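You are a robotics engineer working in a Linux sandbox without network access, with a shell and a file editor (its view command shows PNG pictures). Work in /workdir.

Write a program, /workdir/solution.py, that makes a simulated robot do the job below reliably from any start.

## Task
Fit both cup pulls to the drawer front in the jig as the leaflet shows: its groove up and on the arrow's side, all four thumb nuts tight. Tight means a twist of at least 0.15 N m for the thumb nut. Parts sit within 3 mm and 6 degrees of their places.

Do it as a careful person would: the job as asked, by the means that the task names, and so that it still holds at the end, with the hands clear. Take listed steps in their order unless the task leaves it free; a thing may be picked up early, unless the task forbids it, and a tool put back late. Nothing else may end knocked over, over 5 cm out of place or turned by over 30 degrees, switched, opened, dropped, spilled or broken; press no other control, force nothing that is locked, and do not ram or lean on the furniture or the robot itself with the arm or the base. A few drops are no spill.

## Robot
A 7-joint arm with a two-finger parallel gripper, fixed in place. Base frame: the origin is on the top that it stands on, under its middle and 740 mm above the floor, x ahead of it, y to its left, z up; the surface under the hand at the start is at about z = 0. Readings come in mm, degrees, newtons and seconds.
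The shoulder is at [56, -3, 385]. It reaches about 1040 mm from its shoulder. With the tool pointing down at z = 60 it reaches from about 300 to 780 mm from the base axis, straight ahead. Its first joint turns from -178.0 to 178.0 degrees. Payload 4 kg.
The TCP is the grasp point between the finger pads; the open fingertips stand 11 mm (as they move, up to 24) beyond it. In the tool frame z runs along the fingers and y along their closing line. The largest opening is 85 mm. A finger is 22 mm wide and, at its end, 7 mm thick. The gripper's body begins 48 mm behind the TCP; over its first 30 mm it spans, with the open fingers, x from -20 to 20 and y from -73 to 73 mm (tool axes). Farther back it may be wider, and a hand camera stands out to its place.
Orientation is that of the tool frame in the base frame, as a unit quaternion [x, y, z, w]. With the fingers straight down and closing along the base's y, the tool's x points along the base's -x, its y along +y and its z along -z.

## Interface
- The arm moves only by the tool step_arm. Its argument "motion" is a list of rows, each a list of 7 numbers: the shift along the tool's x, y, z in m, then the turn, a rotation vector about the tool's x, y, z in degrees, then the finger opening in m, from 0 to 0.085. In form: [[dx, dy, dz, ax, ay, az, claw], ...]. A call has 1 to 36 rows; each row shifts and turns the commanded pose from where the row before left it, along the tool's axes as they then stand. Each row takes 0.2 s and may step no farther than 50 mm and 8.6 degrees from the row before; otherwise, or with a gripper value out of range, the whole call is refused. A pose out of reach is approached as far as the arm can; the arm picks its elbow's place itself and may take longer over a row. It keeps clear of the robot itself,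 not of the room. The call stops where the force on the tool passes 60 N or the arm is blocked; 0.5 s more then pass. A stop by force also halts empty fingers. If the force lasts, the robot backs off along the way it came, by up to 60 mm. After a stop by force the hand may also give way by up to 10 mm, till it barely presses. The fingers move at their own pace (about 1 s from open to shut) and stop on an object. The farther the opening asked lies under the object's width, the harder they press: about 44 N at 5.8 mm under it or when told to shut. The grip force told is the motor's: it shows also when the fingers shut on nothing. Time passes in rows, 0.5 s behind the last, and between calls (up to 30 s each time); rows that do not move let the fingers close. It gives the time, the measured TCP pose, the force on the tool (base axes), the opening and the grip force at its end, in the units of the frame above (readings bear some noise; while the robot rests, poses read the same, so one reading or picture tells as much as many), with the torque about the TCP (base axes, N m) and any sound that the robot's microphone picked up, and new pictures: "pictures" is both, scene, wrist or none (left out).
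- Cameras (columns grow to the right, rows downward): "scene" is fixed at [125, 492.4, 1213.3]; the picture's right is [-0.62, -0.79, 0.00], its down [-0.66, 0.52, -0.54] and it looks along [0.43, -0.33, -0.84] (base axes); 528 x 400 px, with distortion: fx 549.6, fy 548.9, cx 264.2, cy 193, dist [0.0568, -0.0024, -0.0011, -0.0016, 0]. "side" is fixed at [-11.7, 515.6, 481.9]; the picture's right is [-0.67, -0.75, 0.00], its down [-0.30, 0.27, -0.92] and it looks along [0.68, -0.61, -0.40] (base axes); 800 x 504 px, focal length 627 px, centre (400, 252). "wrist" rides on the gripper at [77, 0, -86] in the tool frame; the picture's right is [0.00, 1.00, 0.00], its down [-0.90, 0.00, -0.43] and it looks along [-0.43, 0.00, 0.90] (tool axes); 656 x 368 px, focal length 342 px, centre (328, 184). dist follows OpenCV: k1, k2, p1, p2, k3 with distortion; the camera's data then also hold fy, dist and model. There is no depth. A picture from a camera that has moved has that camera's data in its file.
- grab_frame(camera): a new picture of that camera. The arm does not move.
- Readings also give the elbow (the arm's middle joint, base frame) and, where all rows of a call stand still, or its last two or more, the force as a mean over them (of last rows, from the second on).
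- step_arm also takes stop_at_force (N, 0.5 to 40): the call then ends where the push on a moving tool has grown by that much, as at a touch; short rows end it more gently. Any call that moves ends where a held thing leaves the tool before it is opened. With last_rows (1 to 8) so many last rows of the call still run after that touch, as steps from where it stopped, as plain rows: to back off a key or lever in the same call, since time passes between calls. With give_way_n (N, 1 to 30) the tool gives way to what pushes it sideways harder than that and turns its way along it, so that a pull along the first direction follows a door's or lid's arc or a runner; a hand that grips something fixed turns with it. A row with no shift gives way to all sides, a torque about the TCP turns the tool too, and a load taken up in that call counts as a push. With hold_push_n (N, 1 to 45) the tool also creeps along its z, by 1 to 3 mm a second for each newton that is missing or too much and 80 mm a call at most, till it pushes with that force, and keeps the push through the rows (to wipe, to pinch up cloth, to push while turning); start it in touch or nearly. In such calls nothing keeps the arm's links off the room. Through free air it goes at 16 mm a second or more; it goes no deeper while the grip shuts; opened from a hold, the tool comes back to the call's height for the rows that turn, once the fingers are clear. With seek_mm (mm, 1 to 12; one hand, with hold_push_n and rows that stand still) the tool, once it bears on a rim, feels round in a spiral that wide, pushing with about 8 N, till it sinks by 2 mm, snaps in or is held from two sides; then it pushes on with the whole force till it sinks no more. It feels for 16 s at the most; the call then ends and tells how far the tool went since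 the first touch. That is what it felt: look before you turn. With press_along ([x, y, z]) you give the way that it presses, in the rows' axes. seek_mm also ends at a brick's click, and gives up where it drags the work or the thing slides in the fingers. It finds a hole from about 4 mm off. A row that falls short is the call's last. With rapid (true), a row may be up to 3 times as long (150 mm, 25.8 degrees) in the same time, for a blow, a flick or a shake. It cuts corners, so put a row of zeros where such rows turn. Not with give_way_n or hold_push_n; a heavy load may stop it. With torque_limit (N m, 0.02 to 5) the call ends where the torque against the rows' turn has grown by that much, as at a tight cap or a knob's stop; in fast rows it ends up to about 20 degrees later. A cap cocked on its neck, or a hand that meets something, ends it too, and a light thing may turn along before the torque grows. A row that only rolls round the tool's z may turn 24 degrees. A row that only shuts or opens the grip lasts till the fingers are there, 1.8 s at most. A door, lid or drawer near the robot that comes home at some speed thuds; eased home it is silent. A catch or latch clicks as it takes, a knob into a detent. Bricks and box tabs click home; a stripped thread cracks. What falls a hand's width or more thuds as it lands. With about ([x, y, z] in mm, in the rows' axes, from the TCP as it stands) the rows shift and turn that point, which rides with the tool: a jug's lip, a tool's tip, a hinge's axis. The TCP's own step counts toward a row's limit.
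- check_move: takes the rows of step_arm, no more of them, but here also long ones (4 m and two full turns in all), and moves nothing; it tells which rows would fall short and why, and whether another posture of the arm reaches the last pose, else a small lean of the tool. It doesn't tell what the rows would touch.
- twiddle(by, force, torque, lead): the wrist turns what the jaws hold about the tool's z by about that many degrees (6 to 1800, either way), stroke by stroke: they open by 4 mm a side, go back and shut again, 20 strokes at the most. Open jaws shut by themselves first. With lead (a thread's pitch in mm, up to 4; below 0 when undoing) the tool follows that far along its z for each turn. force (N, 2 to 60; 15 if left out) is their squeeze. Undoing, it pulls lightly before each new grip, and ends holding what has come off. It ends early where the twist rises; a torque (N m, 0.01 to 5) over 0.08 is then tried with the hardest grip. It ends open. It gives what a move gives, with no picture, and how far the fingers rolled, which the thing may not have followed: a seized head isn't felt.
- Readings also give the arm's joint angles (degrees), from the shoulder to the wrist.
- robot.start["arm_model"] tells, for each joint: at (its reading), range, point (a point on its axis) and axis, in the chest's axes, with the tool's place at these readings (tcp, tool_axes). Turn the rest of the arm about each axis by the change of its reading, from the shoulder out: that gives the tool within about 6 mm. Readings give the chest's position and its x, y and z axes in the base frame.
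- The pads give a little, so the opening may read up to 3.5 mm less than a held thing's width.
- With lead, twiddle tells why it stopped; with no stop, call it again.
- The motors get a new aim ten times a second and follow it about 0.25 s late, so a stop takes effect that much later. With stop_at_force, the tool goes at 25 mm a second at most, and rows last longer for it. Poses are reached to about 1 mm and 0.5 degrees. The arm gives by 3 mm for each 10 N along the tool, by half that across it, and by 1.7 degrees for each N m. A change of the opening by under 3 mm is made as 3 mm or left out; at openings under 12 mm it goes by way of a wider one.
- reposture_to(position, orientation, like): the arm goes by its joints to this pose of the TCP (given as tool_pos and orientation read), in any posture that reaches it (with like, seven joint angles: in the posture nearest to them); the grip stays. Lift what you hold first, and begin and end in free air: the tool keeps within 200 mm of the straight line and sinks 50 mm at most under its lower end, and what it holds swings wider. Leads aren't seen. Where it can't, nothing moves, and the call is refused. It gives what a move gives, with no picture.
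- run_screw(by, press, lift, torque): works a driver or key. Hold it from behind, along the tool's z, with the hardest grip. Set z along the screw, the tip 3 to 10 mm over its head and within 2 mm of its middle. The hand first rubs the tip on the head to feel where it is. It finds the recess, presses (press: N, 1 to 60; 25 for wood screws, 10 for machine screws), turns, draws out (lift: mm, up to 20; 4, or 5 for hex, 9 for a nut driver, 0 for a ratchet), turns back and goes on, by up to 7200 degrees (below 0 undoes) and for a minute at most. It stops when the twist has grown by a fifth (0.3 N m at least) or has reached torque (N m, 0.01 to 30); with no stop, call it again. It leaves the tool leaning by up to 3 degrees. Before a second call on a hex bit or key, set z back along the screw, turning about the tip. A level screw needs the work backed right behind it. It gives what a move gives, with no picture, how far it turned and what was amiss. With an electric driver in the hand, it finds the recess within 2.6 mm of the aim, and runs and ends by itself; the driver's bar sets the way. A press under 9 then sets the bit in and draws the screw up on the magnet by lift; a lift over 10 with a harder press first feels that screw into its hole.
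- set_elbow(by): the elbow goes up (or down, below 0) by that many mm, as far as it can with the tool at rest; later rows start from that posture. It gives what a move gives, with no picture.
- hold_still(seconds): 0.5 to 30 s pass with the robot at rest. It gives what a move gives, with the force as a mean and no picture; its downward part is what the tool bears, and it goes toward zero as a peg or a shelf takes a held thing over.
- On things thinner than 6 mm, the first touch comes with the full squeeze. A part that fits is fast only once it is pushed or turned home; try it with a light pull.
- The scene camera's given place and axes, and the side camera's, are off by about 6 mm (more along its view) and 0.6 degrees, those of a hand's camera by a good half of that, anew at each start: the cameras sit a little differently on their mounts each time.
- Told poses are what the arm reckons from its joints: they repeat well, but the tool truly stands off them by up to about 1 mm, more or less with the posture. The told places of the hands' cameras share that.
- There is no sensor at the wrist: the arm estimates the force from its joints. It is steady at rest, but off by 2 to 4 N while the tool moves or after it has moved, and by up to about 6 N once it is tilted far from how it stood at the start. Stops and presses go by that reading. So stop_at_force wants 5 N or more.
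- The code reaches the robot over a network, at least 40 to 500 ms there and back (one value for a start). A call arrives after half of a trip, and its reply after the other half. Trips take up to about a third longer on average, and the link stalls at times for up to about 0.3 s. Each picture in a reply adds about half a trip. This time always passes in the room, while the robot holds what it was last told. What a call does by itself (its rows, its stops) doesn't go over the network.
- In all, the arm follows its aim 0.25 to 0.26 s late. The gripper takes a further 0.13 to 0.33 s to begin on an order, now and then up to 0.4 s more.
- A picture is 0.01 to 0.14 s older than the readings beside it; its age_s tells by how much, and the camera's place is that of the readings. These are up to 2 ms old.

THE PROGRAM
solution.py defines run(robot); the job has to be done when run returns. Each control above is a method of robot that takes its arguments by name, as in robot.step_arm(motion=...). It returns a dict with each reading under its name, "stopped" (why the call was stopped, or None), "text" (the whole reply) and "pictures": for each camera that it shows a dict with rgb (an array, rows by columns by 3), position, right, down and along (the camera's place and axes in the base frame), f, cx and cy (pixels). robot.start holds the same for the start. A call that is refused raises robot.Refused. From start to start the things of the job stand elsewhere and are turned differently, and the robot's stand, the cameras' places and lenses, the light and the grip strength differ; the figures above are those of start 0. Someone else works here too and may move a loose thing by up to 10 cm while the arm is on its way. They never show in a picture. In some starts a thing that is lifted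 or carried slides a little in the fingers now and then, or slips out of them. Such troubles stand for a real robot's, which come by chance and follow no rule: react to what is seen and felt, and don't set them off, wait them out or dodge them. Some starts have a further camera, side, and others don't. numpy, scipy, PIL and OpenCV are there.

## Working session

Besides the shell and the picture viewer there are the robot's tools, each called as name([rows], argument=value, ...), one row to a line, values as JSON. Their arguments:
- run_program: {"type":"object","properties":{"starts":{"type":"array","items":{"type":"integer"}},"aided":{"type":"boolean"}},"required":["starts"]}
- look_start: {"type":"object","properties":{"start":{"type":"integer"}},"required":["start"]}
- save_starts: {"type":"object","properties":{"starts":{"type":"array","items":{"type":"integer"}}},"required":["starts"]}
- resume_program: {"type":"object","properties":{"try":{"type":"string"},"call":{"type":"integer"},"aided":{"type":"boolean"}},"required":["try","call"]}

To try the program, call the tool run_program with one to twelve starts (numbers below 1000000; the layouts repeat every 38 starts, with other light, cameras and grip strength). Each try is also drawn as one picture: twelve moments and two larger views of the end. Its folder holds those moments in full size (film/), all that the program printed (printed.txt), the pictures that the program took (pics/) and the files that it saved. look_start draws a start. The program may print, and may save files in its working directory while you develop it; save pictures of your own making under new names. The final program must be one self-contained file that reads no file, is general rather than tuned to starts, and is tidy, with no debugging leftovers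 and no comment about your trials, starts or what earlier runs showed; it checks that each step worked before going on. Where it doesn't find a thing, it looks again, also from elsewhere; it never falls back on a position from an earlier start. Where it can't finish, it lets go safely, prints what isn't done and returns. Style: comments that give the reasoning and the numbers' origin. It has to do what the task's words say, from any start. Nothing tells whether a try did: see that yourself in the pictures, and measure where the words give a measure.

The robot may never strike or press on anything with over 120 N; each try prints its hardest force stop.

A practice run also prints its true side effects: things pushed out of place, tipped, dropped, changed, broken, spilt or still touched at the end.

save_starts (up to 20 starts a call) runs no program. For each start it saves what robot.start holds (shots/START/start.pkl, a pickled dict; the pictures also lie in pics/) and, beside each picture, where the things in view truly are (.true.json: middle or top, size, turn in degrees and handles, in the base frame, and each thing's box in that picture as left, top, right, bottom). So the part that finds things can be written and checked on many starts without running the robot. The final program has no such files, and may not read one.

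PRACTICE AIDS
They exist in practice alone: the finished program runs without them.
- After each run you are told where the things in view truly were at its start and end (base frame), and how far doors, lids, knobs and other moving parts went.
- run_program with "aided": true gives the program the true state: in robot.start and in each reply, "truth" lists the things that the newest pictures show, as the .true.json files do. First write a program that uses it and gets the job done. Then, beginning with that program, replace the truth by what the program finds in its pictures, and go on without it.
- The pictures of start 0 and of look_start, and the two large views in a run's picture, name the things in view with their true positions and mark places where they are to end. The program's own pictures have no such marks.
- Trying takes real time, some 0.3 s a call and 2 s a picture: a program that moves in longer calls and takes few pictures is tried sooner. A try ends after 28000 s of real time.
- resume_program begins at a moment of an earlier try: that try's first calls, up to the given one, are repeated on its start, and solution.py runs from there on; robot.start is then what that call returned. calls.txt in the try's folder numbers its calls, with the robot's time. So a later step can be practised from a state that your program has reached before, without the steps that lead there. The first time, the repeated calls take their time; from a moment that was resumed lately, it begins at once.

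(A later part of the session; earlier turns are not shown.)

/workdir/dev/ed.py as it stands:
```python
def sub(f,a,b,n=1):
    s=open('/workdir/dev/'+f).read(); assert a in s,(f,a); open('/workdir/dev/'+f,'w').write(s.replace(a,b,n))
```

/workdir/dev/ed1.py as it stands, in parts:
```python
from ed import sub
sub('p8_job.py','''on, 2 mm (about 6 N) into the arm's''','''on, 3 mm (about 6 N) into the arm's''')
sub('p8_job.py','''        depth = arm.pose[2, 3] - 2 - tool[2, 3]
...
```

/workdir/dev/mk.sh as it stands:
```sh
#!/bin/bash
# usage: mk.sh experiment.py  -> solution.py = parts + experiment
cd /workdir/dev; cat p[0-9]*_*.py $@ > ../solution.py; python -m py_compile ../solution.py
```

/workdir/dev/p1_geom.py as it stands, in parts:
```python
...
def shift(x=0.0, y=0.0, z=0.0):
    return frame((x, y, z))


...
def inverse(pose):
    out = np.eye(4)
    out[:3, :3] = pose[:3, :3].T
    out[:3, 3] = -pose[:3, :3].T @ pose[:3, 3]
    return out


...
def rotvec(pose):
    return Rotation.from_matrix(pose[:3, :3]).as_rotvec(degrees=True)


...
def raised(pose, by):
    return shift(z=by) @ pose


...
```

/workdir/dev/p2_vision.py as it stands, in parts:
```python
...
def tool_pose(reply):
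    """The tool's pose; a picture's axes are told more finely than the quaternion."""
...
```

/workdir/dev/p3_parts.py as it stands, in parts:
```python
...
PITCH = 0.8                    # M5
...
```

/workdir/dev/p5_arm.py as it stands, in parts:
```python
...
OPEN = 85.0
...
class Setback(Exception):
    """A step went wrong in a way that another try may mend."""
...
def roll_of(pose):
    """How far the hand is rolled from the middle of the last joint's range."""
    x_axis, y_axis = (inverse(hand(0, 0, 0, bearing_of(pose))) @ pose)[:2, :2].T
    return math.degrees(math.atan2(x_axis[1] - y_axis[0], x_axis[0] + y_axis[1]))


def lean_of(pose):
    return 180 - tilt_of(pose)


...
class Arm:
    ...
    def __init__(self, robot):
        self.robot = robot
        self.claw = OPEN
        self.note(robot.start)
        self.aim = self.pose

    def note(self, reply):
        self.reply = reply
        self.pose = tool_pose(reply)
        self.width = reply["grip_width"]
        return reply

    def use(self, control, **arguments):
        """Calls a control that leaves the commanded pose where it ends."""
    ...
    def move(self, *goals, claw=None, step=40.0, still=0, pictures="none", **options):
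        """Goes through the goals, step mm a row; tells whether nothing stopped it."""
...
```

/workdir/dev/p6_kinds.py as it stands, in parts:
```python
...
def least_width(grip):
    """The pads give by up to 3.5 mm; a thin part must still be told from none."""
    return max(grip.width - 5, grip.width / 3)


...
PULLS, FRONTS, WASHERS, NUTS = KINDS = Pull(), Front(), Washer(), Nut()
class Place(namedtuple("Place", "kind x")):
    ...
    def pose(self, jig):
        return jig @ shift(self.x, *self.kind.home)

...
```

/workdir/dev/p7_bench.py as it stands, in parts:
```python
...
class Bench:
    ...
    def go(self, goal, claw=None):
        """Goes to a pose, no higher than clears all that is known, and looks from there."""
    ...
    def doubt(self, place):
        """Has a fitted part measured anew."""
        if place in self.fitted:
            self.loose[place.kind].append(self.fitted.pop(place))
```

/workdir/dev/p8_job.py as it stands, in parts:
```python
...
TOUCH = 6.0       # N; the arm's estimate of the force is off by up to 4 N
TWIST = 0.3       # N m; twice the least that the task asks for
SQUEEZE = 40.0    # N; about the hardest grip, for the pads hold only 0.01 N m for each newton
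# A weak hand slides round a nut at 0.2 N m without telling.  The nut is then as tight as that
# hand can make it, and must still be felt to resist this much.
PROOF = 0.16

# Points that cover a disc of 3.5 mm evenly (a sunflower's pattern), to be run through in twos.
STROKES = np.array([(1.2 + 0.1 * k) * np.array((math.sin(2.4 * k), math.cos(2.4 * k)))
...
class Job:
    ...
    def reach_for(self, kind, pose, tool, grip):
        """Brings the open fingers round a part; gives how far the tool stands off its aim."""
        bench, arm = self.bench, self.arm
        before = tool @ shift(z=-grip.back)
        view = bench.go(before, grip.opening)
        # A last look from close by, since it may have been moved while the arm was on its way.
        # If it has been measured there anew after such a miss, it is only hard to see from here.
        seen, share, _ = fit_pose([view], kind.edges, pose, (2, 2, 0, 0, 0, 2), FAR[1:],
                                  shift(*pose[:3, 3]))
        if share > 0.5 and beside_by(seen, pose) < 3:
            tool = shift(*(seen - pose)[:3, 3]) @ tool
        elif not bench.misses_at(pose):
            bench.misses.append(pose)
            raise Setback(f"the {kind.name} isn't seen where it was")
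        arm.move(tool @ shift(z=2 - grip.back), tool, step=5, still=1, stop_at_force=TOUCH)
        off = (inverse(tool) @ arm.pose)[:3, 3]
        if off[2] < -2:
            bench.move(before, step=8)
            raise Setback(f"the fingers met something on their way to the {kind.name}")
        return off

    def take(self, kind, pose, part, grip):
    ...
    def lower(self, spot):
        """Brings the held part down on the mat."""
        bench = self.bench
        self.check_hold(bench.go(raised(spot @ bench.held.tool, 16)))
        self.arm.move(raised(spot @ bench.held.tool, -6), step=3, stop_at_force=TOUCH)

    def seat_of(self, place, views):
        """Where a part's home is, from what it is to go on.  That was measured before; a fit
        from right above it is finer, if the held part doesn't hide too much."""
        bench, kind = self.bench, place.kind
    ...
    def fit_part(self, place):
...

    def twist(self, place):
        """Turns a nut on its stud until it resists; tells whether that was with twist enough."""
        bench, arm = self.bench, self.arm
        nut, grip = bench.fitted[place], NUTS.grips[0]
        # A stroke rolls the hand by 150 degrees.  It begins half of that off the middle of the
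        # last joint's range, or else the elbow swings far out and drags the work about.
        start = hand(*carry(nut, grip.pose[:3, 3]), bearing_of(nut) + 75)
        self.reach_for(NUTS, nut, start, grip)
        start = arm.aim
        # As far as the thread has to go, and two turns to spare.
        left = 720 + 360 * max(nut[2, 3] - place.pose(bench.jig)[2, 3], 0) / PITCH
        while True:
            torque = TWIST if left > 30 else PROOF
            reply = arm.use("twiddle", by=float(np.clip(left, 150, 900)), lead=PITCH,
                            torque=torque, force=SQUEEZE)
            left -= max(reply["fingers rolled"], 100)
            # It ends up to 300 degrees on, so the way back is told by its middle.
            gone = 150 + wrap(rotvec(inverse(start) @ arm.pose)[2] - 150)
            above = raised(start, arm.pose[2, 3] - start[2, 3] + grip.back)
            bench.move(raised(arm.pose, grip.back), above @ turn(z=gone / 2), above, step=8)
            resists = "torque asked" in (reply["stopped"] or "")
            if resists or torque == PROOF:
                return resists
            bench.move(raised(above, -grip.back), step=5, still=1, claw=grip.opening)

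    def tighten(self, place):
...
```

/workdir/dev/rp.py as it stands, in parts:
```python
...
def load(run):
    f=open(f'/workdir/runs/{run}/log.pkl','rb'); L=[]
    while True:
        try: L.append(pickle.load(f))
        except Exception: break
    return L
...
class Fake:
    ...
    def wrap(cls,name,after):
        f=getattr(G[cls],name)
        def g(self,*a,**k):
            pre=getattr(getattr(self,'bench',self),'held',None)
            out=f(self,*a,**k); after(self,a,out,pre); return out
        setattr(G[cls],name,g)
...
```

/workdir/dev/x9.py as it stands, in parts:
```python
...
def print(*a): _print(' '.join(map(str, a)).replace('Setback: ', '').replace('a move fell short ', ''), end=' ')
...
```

```bash
cd /workdir/dev; cat > show.py <<'E'
import sys
from rp import load
from lib import *
L=load(sys.argv[1])
for i in range(int(sys.argv[2]),int(sys.argv[3])+1):
    n,kw,r=L[i]
    if 'refused' in r: print(i,n,r); continue
    T=tool_pose({**r,'pictures':None})
    print(i,n[:5],len(kw.get('motion',[])) or kw.get('by'),r['tool_pos'],'roll %.0f lean %.1f'%(roll_of(T),lean_of(T)),'F',r['contact_force'],'w',r['grip_width'],'q',[round(a) for a in r['joint angles']],(r['stopped'] or '')[:40])
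E
python show.py 037_start70 226 263; sed -n '/^239/,/^241/p' ../runs/037_start70/calls.txt | cut -c1-300 | head
```

```text
226 step_ 16 [557.6, -46.5, 127.5] roll -75 lean 0.3 F [0.9, -1.9, 1.6] w 31.2 q [-18, 48, -20, 95, 22, 42, 56] 
227 step_ 7 [557.3, -47.2, 105.5] roll -75 lean 0.3 F [1.1, -1.2, 1.3] w 31.2 q [-17, 50, -19, 95, 23, 39, 56] 
228 twidd 900.0 [557.3, -45.8, 102.4] roll 105 lean 0.6 F [0.4, -0.5, 0.1] w 34.0 q [11, 51, 27, 96, -32, 42, -78] 
229 step_ 27 [557.1, -47.5, 124.5] roll -75 lean 0.6 F [1.3, 1.3, -0.6] w 34.0 q [-17, 48, -19, 95, 22, 40, 57] 
230 step_ 6 [557.3, -47.4, 102.6] roll -75 lean 0.6 F [0.7, -1.4, -1.3] w 30.8 q [-16, 50, -18, 96, 23, 38, 56] 
231 twidd 900.0 [557.0, -45.2, 101.2] roll 105 lean 1.4 F [2.7, -0.7, -1.4] w 32.8 q [12, 50, 28, 98, -33, 39, -78] 
232 step_ 27 [557.8, -47.0, 123.0] roll -75 lean 0.3 F [1.3, -0.7, 0.1] w 32.8 q [-17, 48, -19, 94, 21, 41, 58] 
233 step_ 6 [556.8, -46.7, 100.1] roll -75 lean 0.3 F [1.0, -0.3, 0.6] w 30.0 q [-16, 50, -18, 95, 22, 38, 57] 
234 twidd 900.0 [557.2, -45.6, 97.8] roll -128 lean 0.6 F [3.1, -1.6, -0.6] w 33.2 q [36, 88, 94, 97, -87, 94, -175] 
235 step_ 36 [556.8, -46.9, 119.2] roll -22 lean 0.2 F [1.3, -1.4, -1.4] w 33.2 q [35, 82, 91, 97, -82, 91, 79] 
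236 step_ 7 [556.9, -47.3, 119.3] roll -75 lean 0.1 F [1.5, -1.6, 0.0] w 33.2 q [35, 81, 89, 97, -81, 88, 132] 
237 step_ 6 [557.4, -47.0, 97.5] roll -75 lean 0.1 F [2.9, -0.1, -0.3] w 30.4 q [35, 83, 87, 97, -83, 86, 132] 
238 twidd 576.7759384226229 [555.9, -47.4, 97.1] roll 17 lean 1.1 F [0.8, -0.2, 0.2] w 32.3 q [24, 60, 53, 96, -57, 56, 29] it turns too hard, or the strokes slip, 
239 step_ 15 [557.2, -46.2, 119.7] roll -75 lean 0.1 F [1.9, -0.3, -0.5] w 32.3 q [15, 50, 34, 96, -37, 45, 106] 
240 step_ 6 [563.8, -48.1, 105.0] roll -75 lean 1.2 F [5.5, -2.2, 11.9] w 33.2 q [14, 52, 33, 96, -39, 43, 107] 
241 step_ 2 [558.4, -46.7, 135.7] roll -75 lean 0.2 F [3.9, -0.8, 0.0] w 30.4 q [15, 48, 34, 96, -36, 47, 105] 
242 step_ 1 [558.7, -46.2, 149.2] roll -75 lean 0.2 F [2.1, -2.1, 0.7] w 30.4 q [17, 48, 36, 95, -36, 49, 105] 
243 step_ 16 [504.5, -38.9, 204.4] roll 0 lean 0.1 F [0.6, 0.0, 0.1] w 85.3 q [32, 44, 59, 104, -44, 58, 40] 
244 step_ 5 [504.5, -38.5, 380.4] roll 0 lean 0.0 F [1.9, 2.3, -0.3] w 85.3 q [38, 31, 70, 88, -30, 81, 28] 
245 repos None [600.2, 0.3, 379.6] roll -0 lean 24.7 F [3.9, 0.2, -0.5] w 85.3 q [0, 17, 1, 97, 0, 42, 0] 
246 step_ 16 [704.5, -39.4, 204.5] roll -0 lean 0.5 F [2.2, 0.1, 1.3] w 85.3 q [-3, 56, 2, 54, -2, 70, 1] 
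247 step_ 16 [563.1, -50.3, 127.7] roll -75 lean 0.2 F [1.4, -0.6, 2.1] w 31.2 q [-16, 47, -16, 93, 17, 42, 61] 
248 step_ 1 [563.2, -50.8, 150.7] roll -75 lean 0.2 F [2.6, -1.1, -1.6] w 31.2 q [-16, 45, -17, 93, 16, 44, 62] 
249 step_ 16 [509.3, -44.5, 204.1] roll -0 lean 0.3 F [3.9, -0.7, 0.6] w 85.3 q [-4, 33, 3, 102, -2, 44, 2] 
250 step_ 14 [708.4, -42.5, 204.1] roll 0 lean 0.1 F [0.4, 2.2, 0.4] w 85.3 q [-3, 57, 3, 52, -3, 71, 1] 
251 step_ 16 [563.5, -50.5, 128.0] roll -75 lean 0.2 F [2.0, 1.6, 0.4] w 31.6 q [-15, 47, -15, 93, 17, 42, 61] 
252 step_ 7 [562.8, -51.1, 105.6] roll -75 lean 0.2 F [4.1, 0.4, 1.1] w 31.6 q [-14, 50, -14, 94, 17, 39, 61] 
253 twidd 900.0 [563.1, -48.4, 106.6] roll -154 lean 0.3 F [2.5, -2.3, 0.1] w 33.6 q [23, 57, 49, 96, -53, 53, -164] 
254 step_ 36 [562.9, -50.9, 128.8] roll -52 lean 0.1 F [2.4, 0.3, 1.4] w 33.6 q [-15, 47, -14, 93, 16, 41, 39] 
255 step_ 3 [562.7, -50.5, 128.7] roll -75 lean 0.1 F [1.0, -0.8, -0.2] w 33.6 q [-18, 48, -20, 93, 22, 42, 57] 
256 step_ 6 [563.2, -50.5, 106.7] roll -75 lean 0.2 F [1.7, -1.0, 2.4] w 30.4 q [-18, 50, -19, 94, 23, 40, 56] 
257 twidd 900.0 [562.5, -50.2, 110.8] roll 29 lean 0.7 F [3.4, 0.3, 1.9] w 0.0 q [-2, 48, 7, 95, -10, 38, -20] the grip shut on nothing
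258 step_ 17 [562.9, -50.4, 132.9] roll -75 lean 0.2 F [1.2, -1.5, -0.9] w 0.0 q [-18, 48, -19, 93, 21, 43, 58] 
259 step_ 6 [562.6, -50.8, 110.3] roll -75 lean 0.2 F [2.6, -0.7, -0.3] w 30.8 q [-17, 50, -18, 93, 22, 40, 57] 
260 twidd 900.0 [562.5, -50.8, 110.8] roll -75 lean 0.2 F [0.2, -2.4, -0.2] w 0.0 q [-17, 50, -18, 94, 22, 40, 57] the jaws are shut, and hold nothing
261 step_ 5 [563.4, -50.8, 132.9] roll -75 lean 0.4 F [2.8, -2.5, -0.8] w 0.0 q [-18, 48, -20, 93, 21, 43, 58] 
262 step_ 6 [563.0, -50.9, 110.6] roll -75 lean 0.3 F [2.8, -0.1, 1.2] w 30.8 q [-18, 50, -19, 94, 22, 40, 58] 
263 twidd 900.0 [562.9, -50.8, 110.9] roll -75 lean 0.3 F [2.1, -0.8, 1.4] w 0.0 q [-18, 50, -19, 94, 22, 40, 58] the jaws are shut, and hold nothing
239 1322.4 s step_arm
240 1324.6 s step_arm
241 1325.6 s step_arm
```

```bash
cd /workdir; cat dev/tw.py dev/tw2.py | head -60
```

```text
from rp import *
for run in sys.argv[1:]:
    L=load(run); print(run)
    for i,(n,k,r) in enumerate(L):
        if n=='twiddle' and 'refused' not in r:
            p=L[i-1][2]; J=lambda r:np.array(r['joint angles']).round().astype(int)[[2,4,6]]
            print('  #%d by%.0f'%(i,k['by']),J(p),'->',J(r),'%.0fs'%(r['time']-p['time']),r['fingers rolled'],'d',(np.array(r['tool_pos'])-p['tool_pos']).round(1),(r['stopped'] or '')[:60])
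from rp import *
for run in sys.argv[1:]:
    L=load(run); print(run)
    def nut(i,step,p):
        while 0<i<len(L):
            T=[t for t in L[i][2].get('truth',[]) if 'nut' in t['name'] and np.hypot(*(np.array(t['centre'][:2])-p[:2]))<6]
            if L[i][2].get('pictures') and T: return '%s/%.0f'%(T[0]['centre'][2],T[0]['yaw'])
            i+=step
    out=[]
    for i,(n,k,r) in enumerate(L):
        if n=='twiddle' and 'refused' not in r:
            p=np.array(r['tool_pos']); s=r['stopped'] or ''
            out.append('x%.0f z%.1f %d%s%s'%(p[0],L[i-1][2]['tool_pos'][2],r['fingers rolled'],'T' if 'asked' in s else s[:60],' [%s>%s]'%(nut(i,-1,p),nut(i,1,p)) if s or k['by']<900 else ''))
    print('  '+' | '.join(out))
```

```bash
cd /workdir/dev; cat > tw3.py <<'E'
import glob,os
from rp import load
from lib import *
for d in sorted(glob.glob('/workdir/runs/03[5-7]_start*')):
    run=os.path.basename(d); L=load(run)
    g=max(r.get('gripper_force',0) for n,k,r in L)
    out=[]
    for i,(n,k,r) in enumerate(L):
        if n=='twiddle' and 'refused' not in r:
            a=tool_pose({**L[i-1][2],'pictures':None}); b=tool_pose({**r,'pictures':None})
            gone=150+wrap(rotvec(inverse(a)@b)[2]-150)
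            out.append((gone,r['joint angles'][2],r['stopped'] or ''))
    print(run,'grip %.0f'%g,'n',len(out),'big',sum(o[0]>200 for o in out),'max q3 %.0f'%max(abs(o[1]) for o in out),'n>60:',sum(abs(o[1])>60 for o in out),'hard',[o[2].split('about ')[-1][:4] for o in out if 'too hard' in o[2]])
E
python tw3.py
```

```text
035_start0 grip 44 n 16 big 0 max q3 28 n>60: 0 hard []
035_start31 grip 33 n 16 big 0 max q3 28 n>60: 0 hard []
035_start39 grip 31 n 30 big 1 max q3 46 n>60: 0 hard []
035_start40 grip 31 n 31 big 5 max q3 49 n>60: 0 hard []
035_start43 grip 40 n 17 big 0 max q3 28 n>60: 0 hard []
035_start45 grip 22 n 28 big 2 max q3 50 n>60: 0 hard []
035_start47 grip 27 n 30 big 5 max q3 50 n>60: 0 hard []
035_start50 grip 34 n 16 big 0 max q3 32 n>60: 0 hard []
035_start51 grip 46 n 16 big 0 max q3 28 n>60: 0 hard []
035_start53 grip 34 n 16 big 0 max q3 32 n>60: 0 hard []
035_start54 grip 25 n 30 big 3 max q3 51 n>60: 0 hard []
035_start56 grip 28 n 29 big 5 max q3 54 n>60: 0 hard []
036_start57 grip 36 n 16 big 0 max q3 26 n>60: 0 hard []
036_start58 grip 28 n 31 big 8 max q3 51 n>60: 0 hard []
036_start59 grip 37 n 16 big 0 max q3 29 n>60: 0 hard []
036_start60 grip 36 n 16 big 0 max q3 28 n>60: 0 hard []
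036_start61 grip 44 n 16 big 0 max q3 29 n>60: 0 hard []
036_start62 grip 34 n 16 big 0 max q3 29 n>60: 0 hard []
036_start63 grip 42 n 16 big 0 max q3 27 n>60: 0 hard []
036_start64 grip 43 n 16 big 0 max q3 28 n>60: 0 hard []
036_start65 grip 36 n 16 big 0 max q3 28 n>60: 0 hard []
036_start66 grip 29 n 29 big 6 max q3 51 n>60: 0 hard []
036_start67 grip 44 n 16 big 0 max q3 27 n>60: 0 hard []
036_start68 grip 42 n 16 big 0 max q3 28 n>60: 0 hard []
037_start70 grip 26 n 50 big 6 max q3 94 n>60: 1 hard ['0.26']
037_start71 grip 31 n 30 big 5 max q3 95 n>60: 1 hard []
037_start72 grip 44 n 16 big 0 max q3 28 n>60: 0 hard []
037_start73 grip 24 n 31 big 9 max q3 50 n>60: 0 hard []
037_start74 grip 45 n 16 big 0 max q3 28 n>60: 0 hard []
037_start75 grip 44 n 16 big 0 max q3 26 n>60: 0 hard []
037_start76 grip 42 n 16 big 0 max q3 28 n>60: 0 hard []
037_start77 grip 34 n 16 big 0 max q3 27 n>60: 0 hard []
037_start78 grip 36 n 16 big 0 max q3 28 n>60: 0 hard []
037_start79 grip 34 n 16 big 0 max q3 26 n>60: 0 hard []
037_start80 grip 46 n 16 big 0 max q3 28 n>60: 0 hard []
037_start81 grip 42 n 16 big 0 max q3 27 n>60: 0 hard []
```

```bash
cd /workdir/dev; python tw.py 037_start73 037_start71 037_start77 | cut -c1-140
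```

```text
037_start73
  #177 by900 [-6  6 72] -> [ 24 -24 -92] 65s 900.0 d [-0.3  1.3 -0.8] 
  #180 by900 [-15  16  67] -> [ 22 -23 -93] 65s 900.0 d [1.2 0.7 0. ] 
  #183 by900 [-16  17  66] -> [  35  -35 -156] 60s 790.0 d [-0.3  0.2 -0.3] 
  #186 by502 [-17  18  65] -> [ 14 -14 -60] 42s 502.0 d [0.6 0.8 1. ] 
  #189 by150 [-17  18  66] -> [-13  14  52] 13s 2.0 d [ 0.  -0.8  0.2] the twist at the wrist rose to the torque asked for
  #214 by900 [-19  21  61] -> [ 24 -27 -86] 66s 900.0 d [-0.4 -0.2 -2.2] 
  #217 by900 [-19  21  61] -> [ 24 -27 -86] 65s 900.0 d [-0.3 -0.6 -1.3] 
  #220 by900 [-19  20  61] -> [ 24 -27 -87] 72s 900.0 d [ 0.2 -0.8  0.1] 
  #223 by150 [-19  21  60] -> [ 18 -20 -61] 12s 150.0 d [ 0.9 -0.2  0.1] 
  #226 by150 [-18  20  61] -> [-16  17  53] 12s 2.0 d [ 0.1 -0.1 -0.1] the twist at the wrist rose to the torque asked for
  #249 by900 [-19  23  56] -> [ 26 -32 -79] 66s 900.0 d [-0.1  1.8 -0.7] 
  #252 by900 [-18  23  56] -> [ 27 -31 -79] 65s 900.0 d [ 0.5  1.4 -0.8] 
  #255 by900 [-18  23  56] -> [  48  -52 -163] 61s 820.0 d [-0.3  1.6  0.4] 
  #259 by356 [-21  26  54] -> [ 25 -30 -76] 27s 356.0 d [ 0.2 -0.6  0.6] 
  #262 by150 [-19  24  55] -> [-15  19  44] 13s 2.0 d [ 0.9  0.1 -0.1] the twist at the wrist rose to the torque asked for
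  #306 by900 [-17  25  53] -> [ 27 -36 -73] 66s 900.0 d [ 0.3  0.4 -1.3] 
  #309 by900 [-17  25  52] -> [ 27 -35 -74] 65s 900.0 d [ 0.5  1.1 -1.5] 
  #312 by900 [-17  25  52] -> [  50  -58 -163] 60s 830.0 d [0.5 0.6 0.4] 
  #316 by289 [-20  28  50] -> [  50  -58 -162] 14s 289.0 d [-1.1  0.2 -0.7] 
  #320 by150 [-19  28  50] -> [-16  22  39] 13s 2.0 d [-0.4  0.1  0. ] the twist at the wrist rose to the torque asked for
  #327 by833 [-22  23  64] -> [-1  1 -1] 73s 617.0 d [-0.6 -0.3  0.8] 
  #330 by216 [-17  17  66] -> [  30  -31 -124] 11s 216.0 d [0.2 0.1 0.4] 
  #333 by150 [-16  16  66] -> [-15  16  64] 12s 1.0 d [0.7 0.9 0. ] the twist at the wrist rose to the torque asked for
  #340 by875 [-17  19  62] -> [  43  -45 -164] 66s 810.0 d [-1.1  0.3  0.2] 
  #344 by150 [-20  22  60] -> [ 17 -19 -61] 11s 150.0 d [-0.2 -1.8 -0.5] 
  #347 by150 [-19  21  60] -> [-15  17  49] 13s 2.0 d [ 0.4  0.2 -0.4] the twist at the wrist rose to the torque asked for
  #354 by861 [-19  24  56] -> [  47  -51 -164] 62s 640.0 d [2.6 0.8 0.6] 
  #358 by221 [-21  26  54] -> [  35  -41 -112] 12s 221.0 d [0.3 0.6 0.2] 
  #361 by150 [-19  24  55] -> [-19  24  54] 12s 2.0 d [ 0.  -0.2  0.2] the twist at the wrist rose to the torque asked for
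  #368 by797 [-19  27  51] -> [  45  -54 -133] 62s 797.0 d [0.8 0.9 1. ] 
  #372 by150 [-18  26  52] -> [-17  25  50] 12s 1.0 d [-0.1 -0.1  0.1] the twist at the wrist rose to the torque asked for
037_start71
  #176 by900 [-17  18  66] -> [ 22 -23 -93] 65s 900.0 d [ 0.9  1.8 -1.3] 
  #179 by900 [-16  17  66] -> [ 23 -23 -93] 65s 900.0 d [ 0.9  0.8 -1.3] 
  #182 by875 [-16  16  66] -> [  35  -35 -156] 60s 790.0 d [-0.8  0.2 -0.2] 
  #185 by150 [-17  18  65] -> [ 17 -17 -65] 18s 150.0 d [-0.1 -0.8 -0.8] 
  #188 by150 [-15  16  67] -> [-14  15  62] 12s 2.0 d [-0.2  0.3  0. ] the twist at the wrist rose to the torque asked for
  #212 by900 [-18  20  62] -> [ 25 -27 -86] 65s 900.0 d [ 0.1  0.3 -0.9] 
  #215 by900 [-18  20  61] -> [ 26 -28 -87] 65s 900.0 d [ 0.2  0.3 -1.9] 
  #218 by900 [-18  20  61] -> [ 26 -28 -88] 69s 784.0 d [ 0.8 -0.3 -0.9] 
  #221 by182 [-18  20  62] -> [ 27 -29 -87] 13s 182.0 d [ 1.1  0.2 -0.3] 
  #224 by150 [-17  19  62] -> [-16  17  58] 13s 2.0 d [ 0.9 -0.8  0. ] the twist at the wrist rose to the torque asked for
  #250 by900 [-18  22  57] -> [ 27 -33 -77] 65s 900.0 d [-0.4  0.  -0.5] 
  #253 by900 [-18  22  57] -> [ 27 -32 -78] 65s 900.0 d [ 0.5 -0.4 -0.5] 
  #256 by900 [-17  22  56] -> [  54  -58 -176] 62s 820.0 d [ 1.2  1.  -0.8] 
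  #260 by303 [-13  17  61] -> [ 16 -20 -30] 24s 303.0 d [-0.1  0.5  0.4] 
  #263 by150 [-14  19  60] -> [-14  18  59] 12s 0.0 d [0.3 0.7 0. ] the twist at the wrist rose to the torque asked for
  #302 by900 [-17  25  52] -> [ 27 -37 -71] 65s 900.0 d [-0.1  0.  -1.3] 
  #305 by900 [-16  24  54] -> [ 28 -36 -73] 65s 900.0 d [ 0.3 -1.1 -0.9] 
  #308 by900 [-16  24  54] -> [  95  -86 -175] 64s 530.0 d [ 0.4  1.  -0.3] 
  #312 by614 [ 84 -80 140] -> [  47  -56 -128] 51s 614.0 d [ 0.1 -0.3  0.3] 
  #315 by150 [-15  22  56] -> [-11  16  44] 13s 2.0 d [-0.2 -0.2  0.2] the twist at the wrist rose to the torque asked for
  #322 by720 [-17  18  65] -> [ 22 -23 -91] 66s 720.0 d [ 0.2 -0.6 -2.7] 
  #325 by150 [-16  17  66] -> [-14  14  57] 12s 2.0 d [0.5 0.1 0.1] the twist at the wrist rose to the torque asked for
  #332 by782 [-17  19  62] -> [ 21 -23 -68] 66s 519.0 d [ 0.6  0.3 -0.2] 
  #335 by263 [-17  19  62] -> [  42  -44 -159] 16s 264.0 d [-0.8  0.2  0.2] 
  #339 by150 [-19  22  60] -> [-16  18  52] 12s 2.0 d [-0.2 -0.6  0.1] the twist at the wrist rose to the torque asked for
  #346 by720 [-18  24  55] -> [ 27 -32 -77] 60s 720.0 d [0.7 1.8 1.1] 
  #349 by150 [-18  22  57] -> [-16  21  53] 12s 2.0 d [ 0.2 -0.5  0.2] the twist at the wrist rose to the torque asked for
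  #356 by779 [-17  25  53] -> [ 2 -4 -2] 69s 681.0 d [-0.3  0.9 -0.1] 
  #359 by150 [-17  25  53] -> [ 20 -28 -49] 10s 150.0 d [ 0.9  0.8 -0.1] 
  #362 by150 [-16  23  54] -> [-14  22  51] 12s 1.0 d [ 0.1 -0.1  0.1] the twist at the wrist rose to the torque asked for
037_start77
  #171 by900 [-8  8 72] -> [ 18 -19 -98] 65s 900.0 d [ 0.3 -1.2 -1.6] 
  #174 by900 [-11  11  71] -> [ 18 -17 -99] 65s 900.0 d [ 1.4  1.6 -1.2] 
  #177 by900 [-12  12  71] -> [ 16 -16 -89] 34s 382.0 d [ 0.8  0.2 -0.6] the twist at the wrist rose to the torque asked for
  #203 by900 [-17  18  65] -> [ 23 -24 -92] 65s 900.0 d [ 0.8  0.1 -1.7] 
  #206 by900 [-17  18  65] -> [ 22 -24 -91] 65s 900.0 d [ 1.2  0.2 -1.3] 
  #209 by900 [-17  18  65] -> [ 17 -18 -68] 33s 376.0 d [0.4 0.4 0.2] the twist at the wrist rose to the torque asked for
  #232 by900 [-20  22  58] -> [ 25 -29 -82] 65s 900.0 d [-0.3 -0.3 -1. ] 
  #235 by900 [-19  22  58] -> [ 26 -29 -84] 66s 900.0 d [-0.5 -0.1 -0.4] 
  #238 by900 [-19  22  59] -> [ 22 -25 -68] 32s 386.0 d [-0.3  0.2 -0.2] the twist at the wrist rose to the torque asked for
  #264 by900 [-20  26  53] -> [ 26 -32 -77] 65s 900.0 d [ 0.6  0.4 -1.3] 
  #267 by900 [-18  24  55] -> [ 27 -33 -78] 66s 900.0 d [ 0.  -0.5 -1.4] 
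  #270 by900 [-18  23  55] -> [ 20 -25 -54] 33s 370.0 d [ 1.1 -0.4 -0.8] the twist at the wrist rose to the torque asked for
  #277 by897 [-17  18  69] -> [-14  14  49] 14s 17.0 d [ 0.1 -0.5  0. ] the twist at the wrist rose to the torque asked for
  #284 by900 [-19  20  64] -> [-18  19  60] 13s 2.0 d [0.5 0.1 0.1] the twist at the wrist rose to the torque asked for
  #291 by900 [-19  22  58] -> [-16  18  46] 13s 11.0 d [ 0.8  0.8 -0.2] the twist at the wrist rose to the torque asked for
  #298 by767 [-19  25  54] -> [-18  24  52] 13s 2.0 d [0.3 0.9 0.9] the twist at the wrist rose to the torque asked for
```

```bash
cd /workdir/dev; cat > tw4.py <<'E'
import glob,os
from rp import load
from lib import *
for d in sorted(glob.glob('/workdir/runs/03[5-7]_start*'))[::2]:
    run=os.path.basename(d); L=load(run)
    g=np.array([r.get('gripper_force',0) for n,k,r in L if n=='step_arm' and k['motion'][-1][6]==0 and 20<r['grip_width']<23])
    h=np.array([r.get('gripper_force',0) for n,k,r in L if n=='step_arm' and k['motion'][-1][6]==0 and 40<r['grip_width']<60])
    print(run,np.percentile(g,(0,50,100)),np.percentile(h,(0,50,100)))
E
python tw4.py
```

```text
035_start0 [42.9 43.7 44.2] [41.7 42.5 43.3]
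035_start39 [30.1 30.8 31.3] [29.7 30.2 30.9]
035_start43 [38.2 38.8 39.4] [37.5 38.2 39.1]
035_start47 [25.2 25.7 26.4] [25.1 25.6 26.2]
035_start51 [44.3 44.8 45.5] [42.2 43.4 44.5]
035_start54 [22.9 23.8 24.4] [23.1 23.6 24.6]
036_start57 [34.2 34.8 35.5] [33.7 34.2 34.9]
036_start59 [36.  36.8 37.3] [35.3 36.1 36.9]
036_start61 [43.2  43.85 44.3 ] [41.4  42.55 43.3 ]
036_start63 [39.9 40.7 41.6] [39.  39.7 40.8]
036_start65 [34.7 35.8 36.3] [34.3 35.  35.8]
036_start67 [43.2 43.9 44.2] [41.9 42.4 42.9]
037_start70 [25.2 25.8 26.5] [25.1 25.6 26.3]
037_start72 [42.  42.9 43.9] [41.3 41.7 42.7]
037_start74 [42.9 43.8 44.4] [41.7 42.5 43.5]
037_start76 [41.2 41.7 42.4] [40.6 41.2 41.8]
037_start78 [34.3 34.8 35.6] [33.3 34.2 34.9]
037_start80 [44.2 44.7 45.6] [43.  43.9 44.7]
```

```bash
cd /workdir/dev; cat > /tmp/e.py <<'E'
from ed import sub
sub('p5_arm.py','''        self.claw = OPEN
        self.note(robot.start)''','''        self.claw, self.strength = OPEN, 0.0
        self.note(robot.start)''')
sub('p5_arm.py','''        self.width = reply["grip_width"]
''','''        self.width = reply["grip_width"]
        self.strength = max(self.strength, reply["gripper_force"])
''')
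sub('p8_job.py','''TWIST = 0.3       # N m; twice the least that the task asks for
SQUEEZE = 40.0    # N; about the hardest grip, for the pads hold only 0.01 N m for each newton
# A weak hand slides round a nut at 0.2 N m without telling.  The nut is then as tight as that
# hand can make it, and must still be felt to resist this much.
PROOF = 0.16
''','''SQUEEZE = 40.0    # N; about the hardest grip
TWIST = 0.3       # N m; twice what the task asks for
PROOF = 0.165     # N m; a tenth over it, for a hand that is too weak for more
# N m for each newton of grip.  At 0.01 the pads slide round a nut without telling.
PAD_HOLD = 0.0085
''')
sub('p8_job.py','''        """Brings the open fingers round a part; gives how far the tool stands off its aim."""
        bench, arm = self.bench, self.arm
        before = tool @ shift(z=-grip.back)
        view = bench.go(before, grip.opening)
''','''        """Brings the open fingers round a part; gives how far the tool stands off its aim."""
        bench = self.bench
        view = bench.go(tool @ shift(z=-grip.back), grip.opening)
''')
sub('p8_job.py','''        arm.move(tool @ shift(z=2 - grip.back), tool, step=5, still=1, stop_at_force=TOUCH)
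        off = (inverse(tool) @ arm.pose)[:3, 3]
        if off[2] < -2:
            bench.move(before, step=8)
            raise Setback(f"the fingers met something on their way to the {kind.name}")
        return off
''','''        return self.close_in(kind, tool, grip)

    def close_in(self, kind, tool, grip):
        """Goes the last bit, ready to stop at a touch."""
        self.arm.move(tool @ shift(z=2 - grip.back), tool, claw=grip.opening, step=5, still=1,
                      stop_at_force=TOUCH)
        off = (inverse(tool) @ self.arm.pose)[:3, 3]
        if off[2] < -2:
            self.bench.move(tool @ shift(z=-grip.back), step=8)
            raise Setback(f"the fingers met something on their way to the {kind.name}")
        return off
''')
sub('p8_job.py','''    def twist(self, place):
        """Turns a nut on its stud until it resists; tells whether that was with twist enough."""
        bench, arm = self.bench, self.arm
        nut, grip = bench.fitted[place], NUTS.grips[0]
''','''    def twist(self, nut, travel):
        """Turns a nut down its stud until it resists; tells whether that was with twist enough."""
        bench, arm, grip = self.bench, self.arm, NUTS.grips[0]
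''')
sub('p8_job.py','''        left = 720 + 360 * max(nut[2, 3] - place.pose(bench.jig)[2, 3], 0) / PITCH
        while True:
            torque = TWIST if left > 30 else PROOF
            reply = arm.use("twiddle", by=float(np.clip(left, 150, 900)), lead=PITCH,
                            torque=torque, force=SQUEEZE)
''','''        left = 720 + 360 * max(travel, 0) / PITCH
        while True:
            last = left < 30
            torque = PROOF if last else np.clip(PAD_HOLD * arm.strength, PROOF, TWIST)
            reply = arm.use("twiddle", by=float(np.clip(left, 150, 900)), lead=PITCH,
                            torque=float(torque), force=SQUEEZE)
            missed = arm.width < least_width(grip)
''')
sub('p8_job.py','''            if resists or torque == PROOF:
                return resists
            bench.move(raised(above, -grip.back), step=5, still=1, claw=grip.opening)
''','''            if resists or missed or last:
                return resists
            self.close_in(NUTS, raised(above, -grip.back), grip)
''')
sub('p8_job.py','''        bench = self.bench
        resists = self.twist(place)
        bench.doubt(place)
        self.fit_part(place)
        if not resists or bench.fitted[place][2, 3] > place.pose(bench.jig)[2, 3] + 2.5:
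''','''        bench = self.bench
        nut, home_z = bench.fitted[place], place.pose(bench.jig)[2, 3]
        bench.doubt(place)
        resists = self.twist(nut, nut[2, 3] - home_z)
        self.fit_part(place)
        if not resists or bench.fitted[place][2, 3] > home_z + 2.5:
''')
E
PYTHONPATH=.:$PYTHONPATH python /tmp/e.py; sed -n '/def twist/,/self.tight.add/p' p8_job.py; ./mk.sh xl.py
```

```text
    def twist(self, nut, travel):
        """Turns a nut down its stud until it resists; tells whether that was with twist enough."""
        bench, arm, grip = self.bench, self.arm, NUTS.grips[0]
        # A stroke rolls the hand by 150 degrees.  It begins half of that off the middle of the
        # last joint's range, or else the elbow swings far out and drags the work about.
        start = hand(*carry(nut, grip.pose[:3, 3]), bearing_of(nut) + 75)
        self.reach_for(NUTS, nut, start, grip)
        start = arm.aim
        # As far as the thread has to go, and two turns to spare.
        left = 720 + 360 * max(travel, 0) / PITCH
        while True:
            last = left < 30
            torque = PROOF if last else np.clip(PAD_HOLD * arm.strength, PROOF, TWIST)
            reply = arm.use("twiddle", by=float(np.clip(left, 150, 900)), lead=PITCH,
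                            torque=float(torque), force=SQUEEZE)
            missed = arm.width < least_width(grip)
            left -= max(reply["fingers rolled"], 100)
            # It ends up to 300 degrees on, so the way back is told by its middle.
            gone = 150 + wrap(rotvec(inverse(start) @ arm.pose)[2] - 150)
            above = raised(start, arm.pose[2, 3] - start[2, 3] + grip.back)
            bench.move(raised(arm.pose, grip.back), above @ turn(z=gone / 2), above, step=8)
            resists = "torque asked" in (reply["stopped"] or "")
            if resists or missed or last:
                return resists
            self.close_in(NUTS, raised(above, -grip.back), grip)

    def tighten(self, place):
        """A nut is tight if it resists and is down on its washer; higher up it would be jammed."""
        bench = self.bench
        nut, home_z = bench.fitted[place], place.pose(bench.jig)[2, 3]
        bench.doubt(place)
        resists = self.twist(nut, nut[2, 3] - home_z)
        self.fit_part(place)
        if not resists or bench.fitted[place][2, 3] > home_z + 2.5:
            raise Setback(f"{place} hasn't come tight")
        self.tight.add(place)
```

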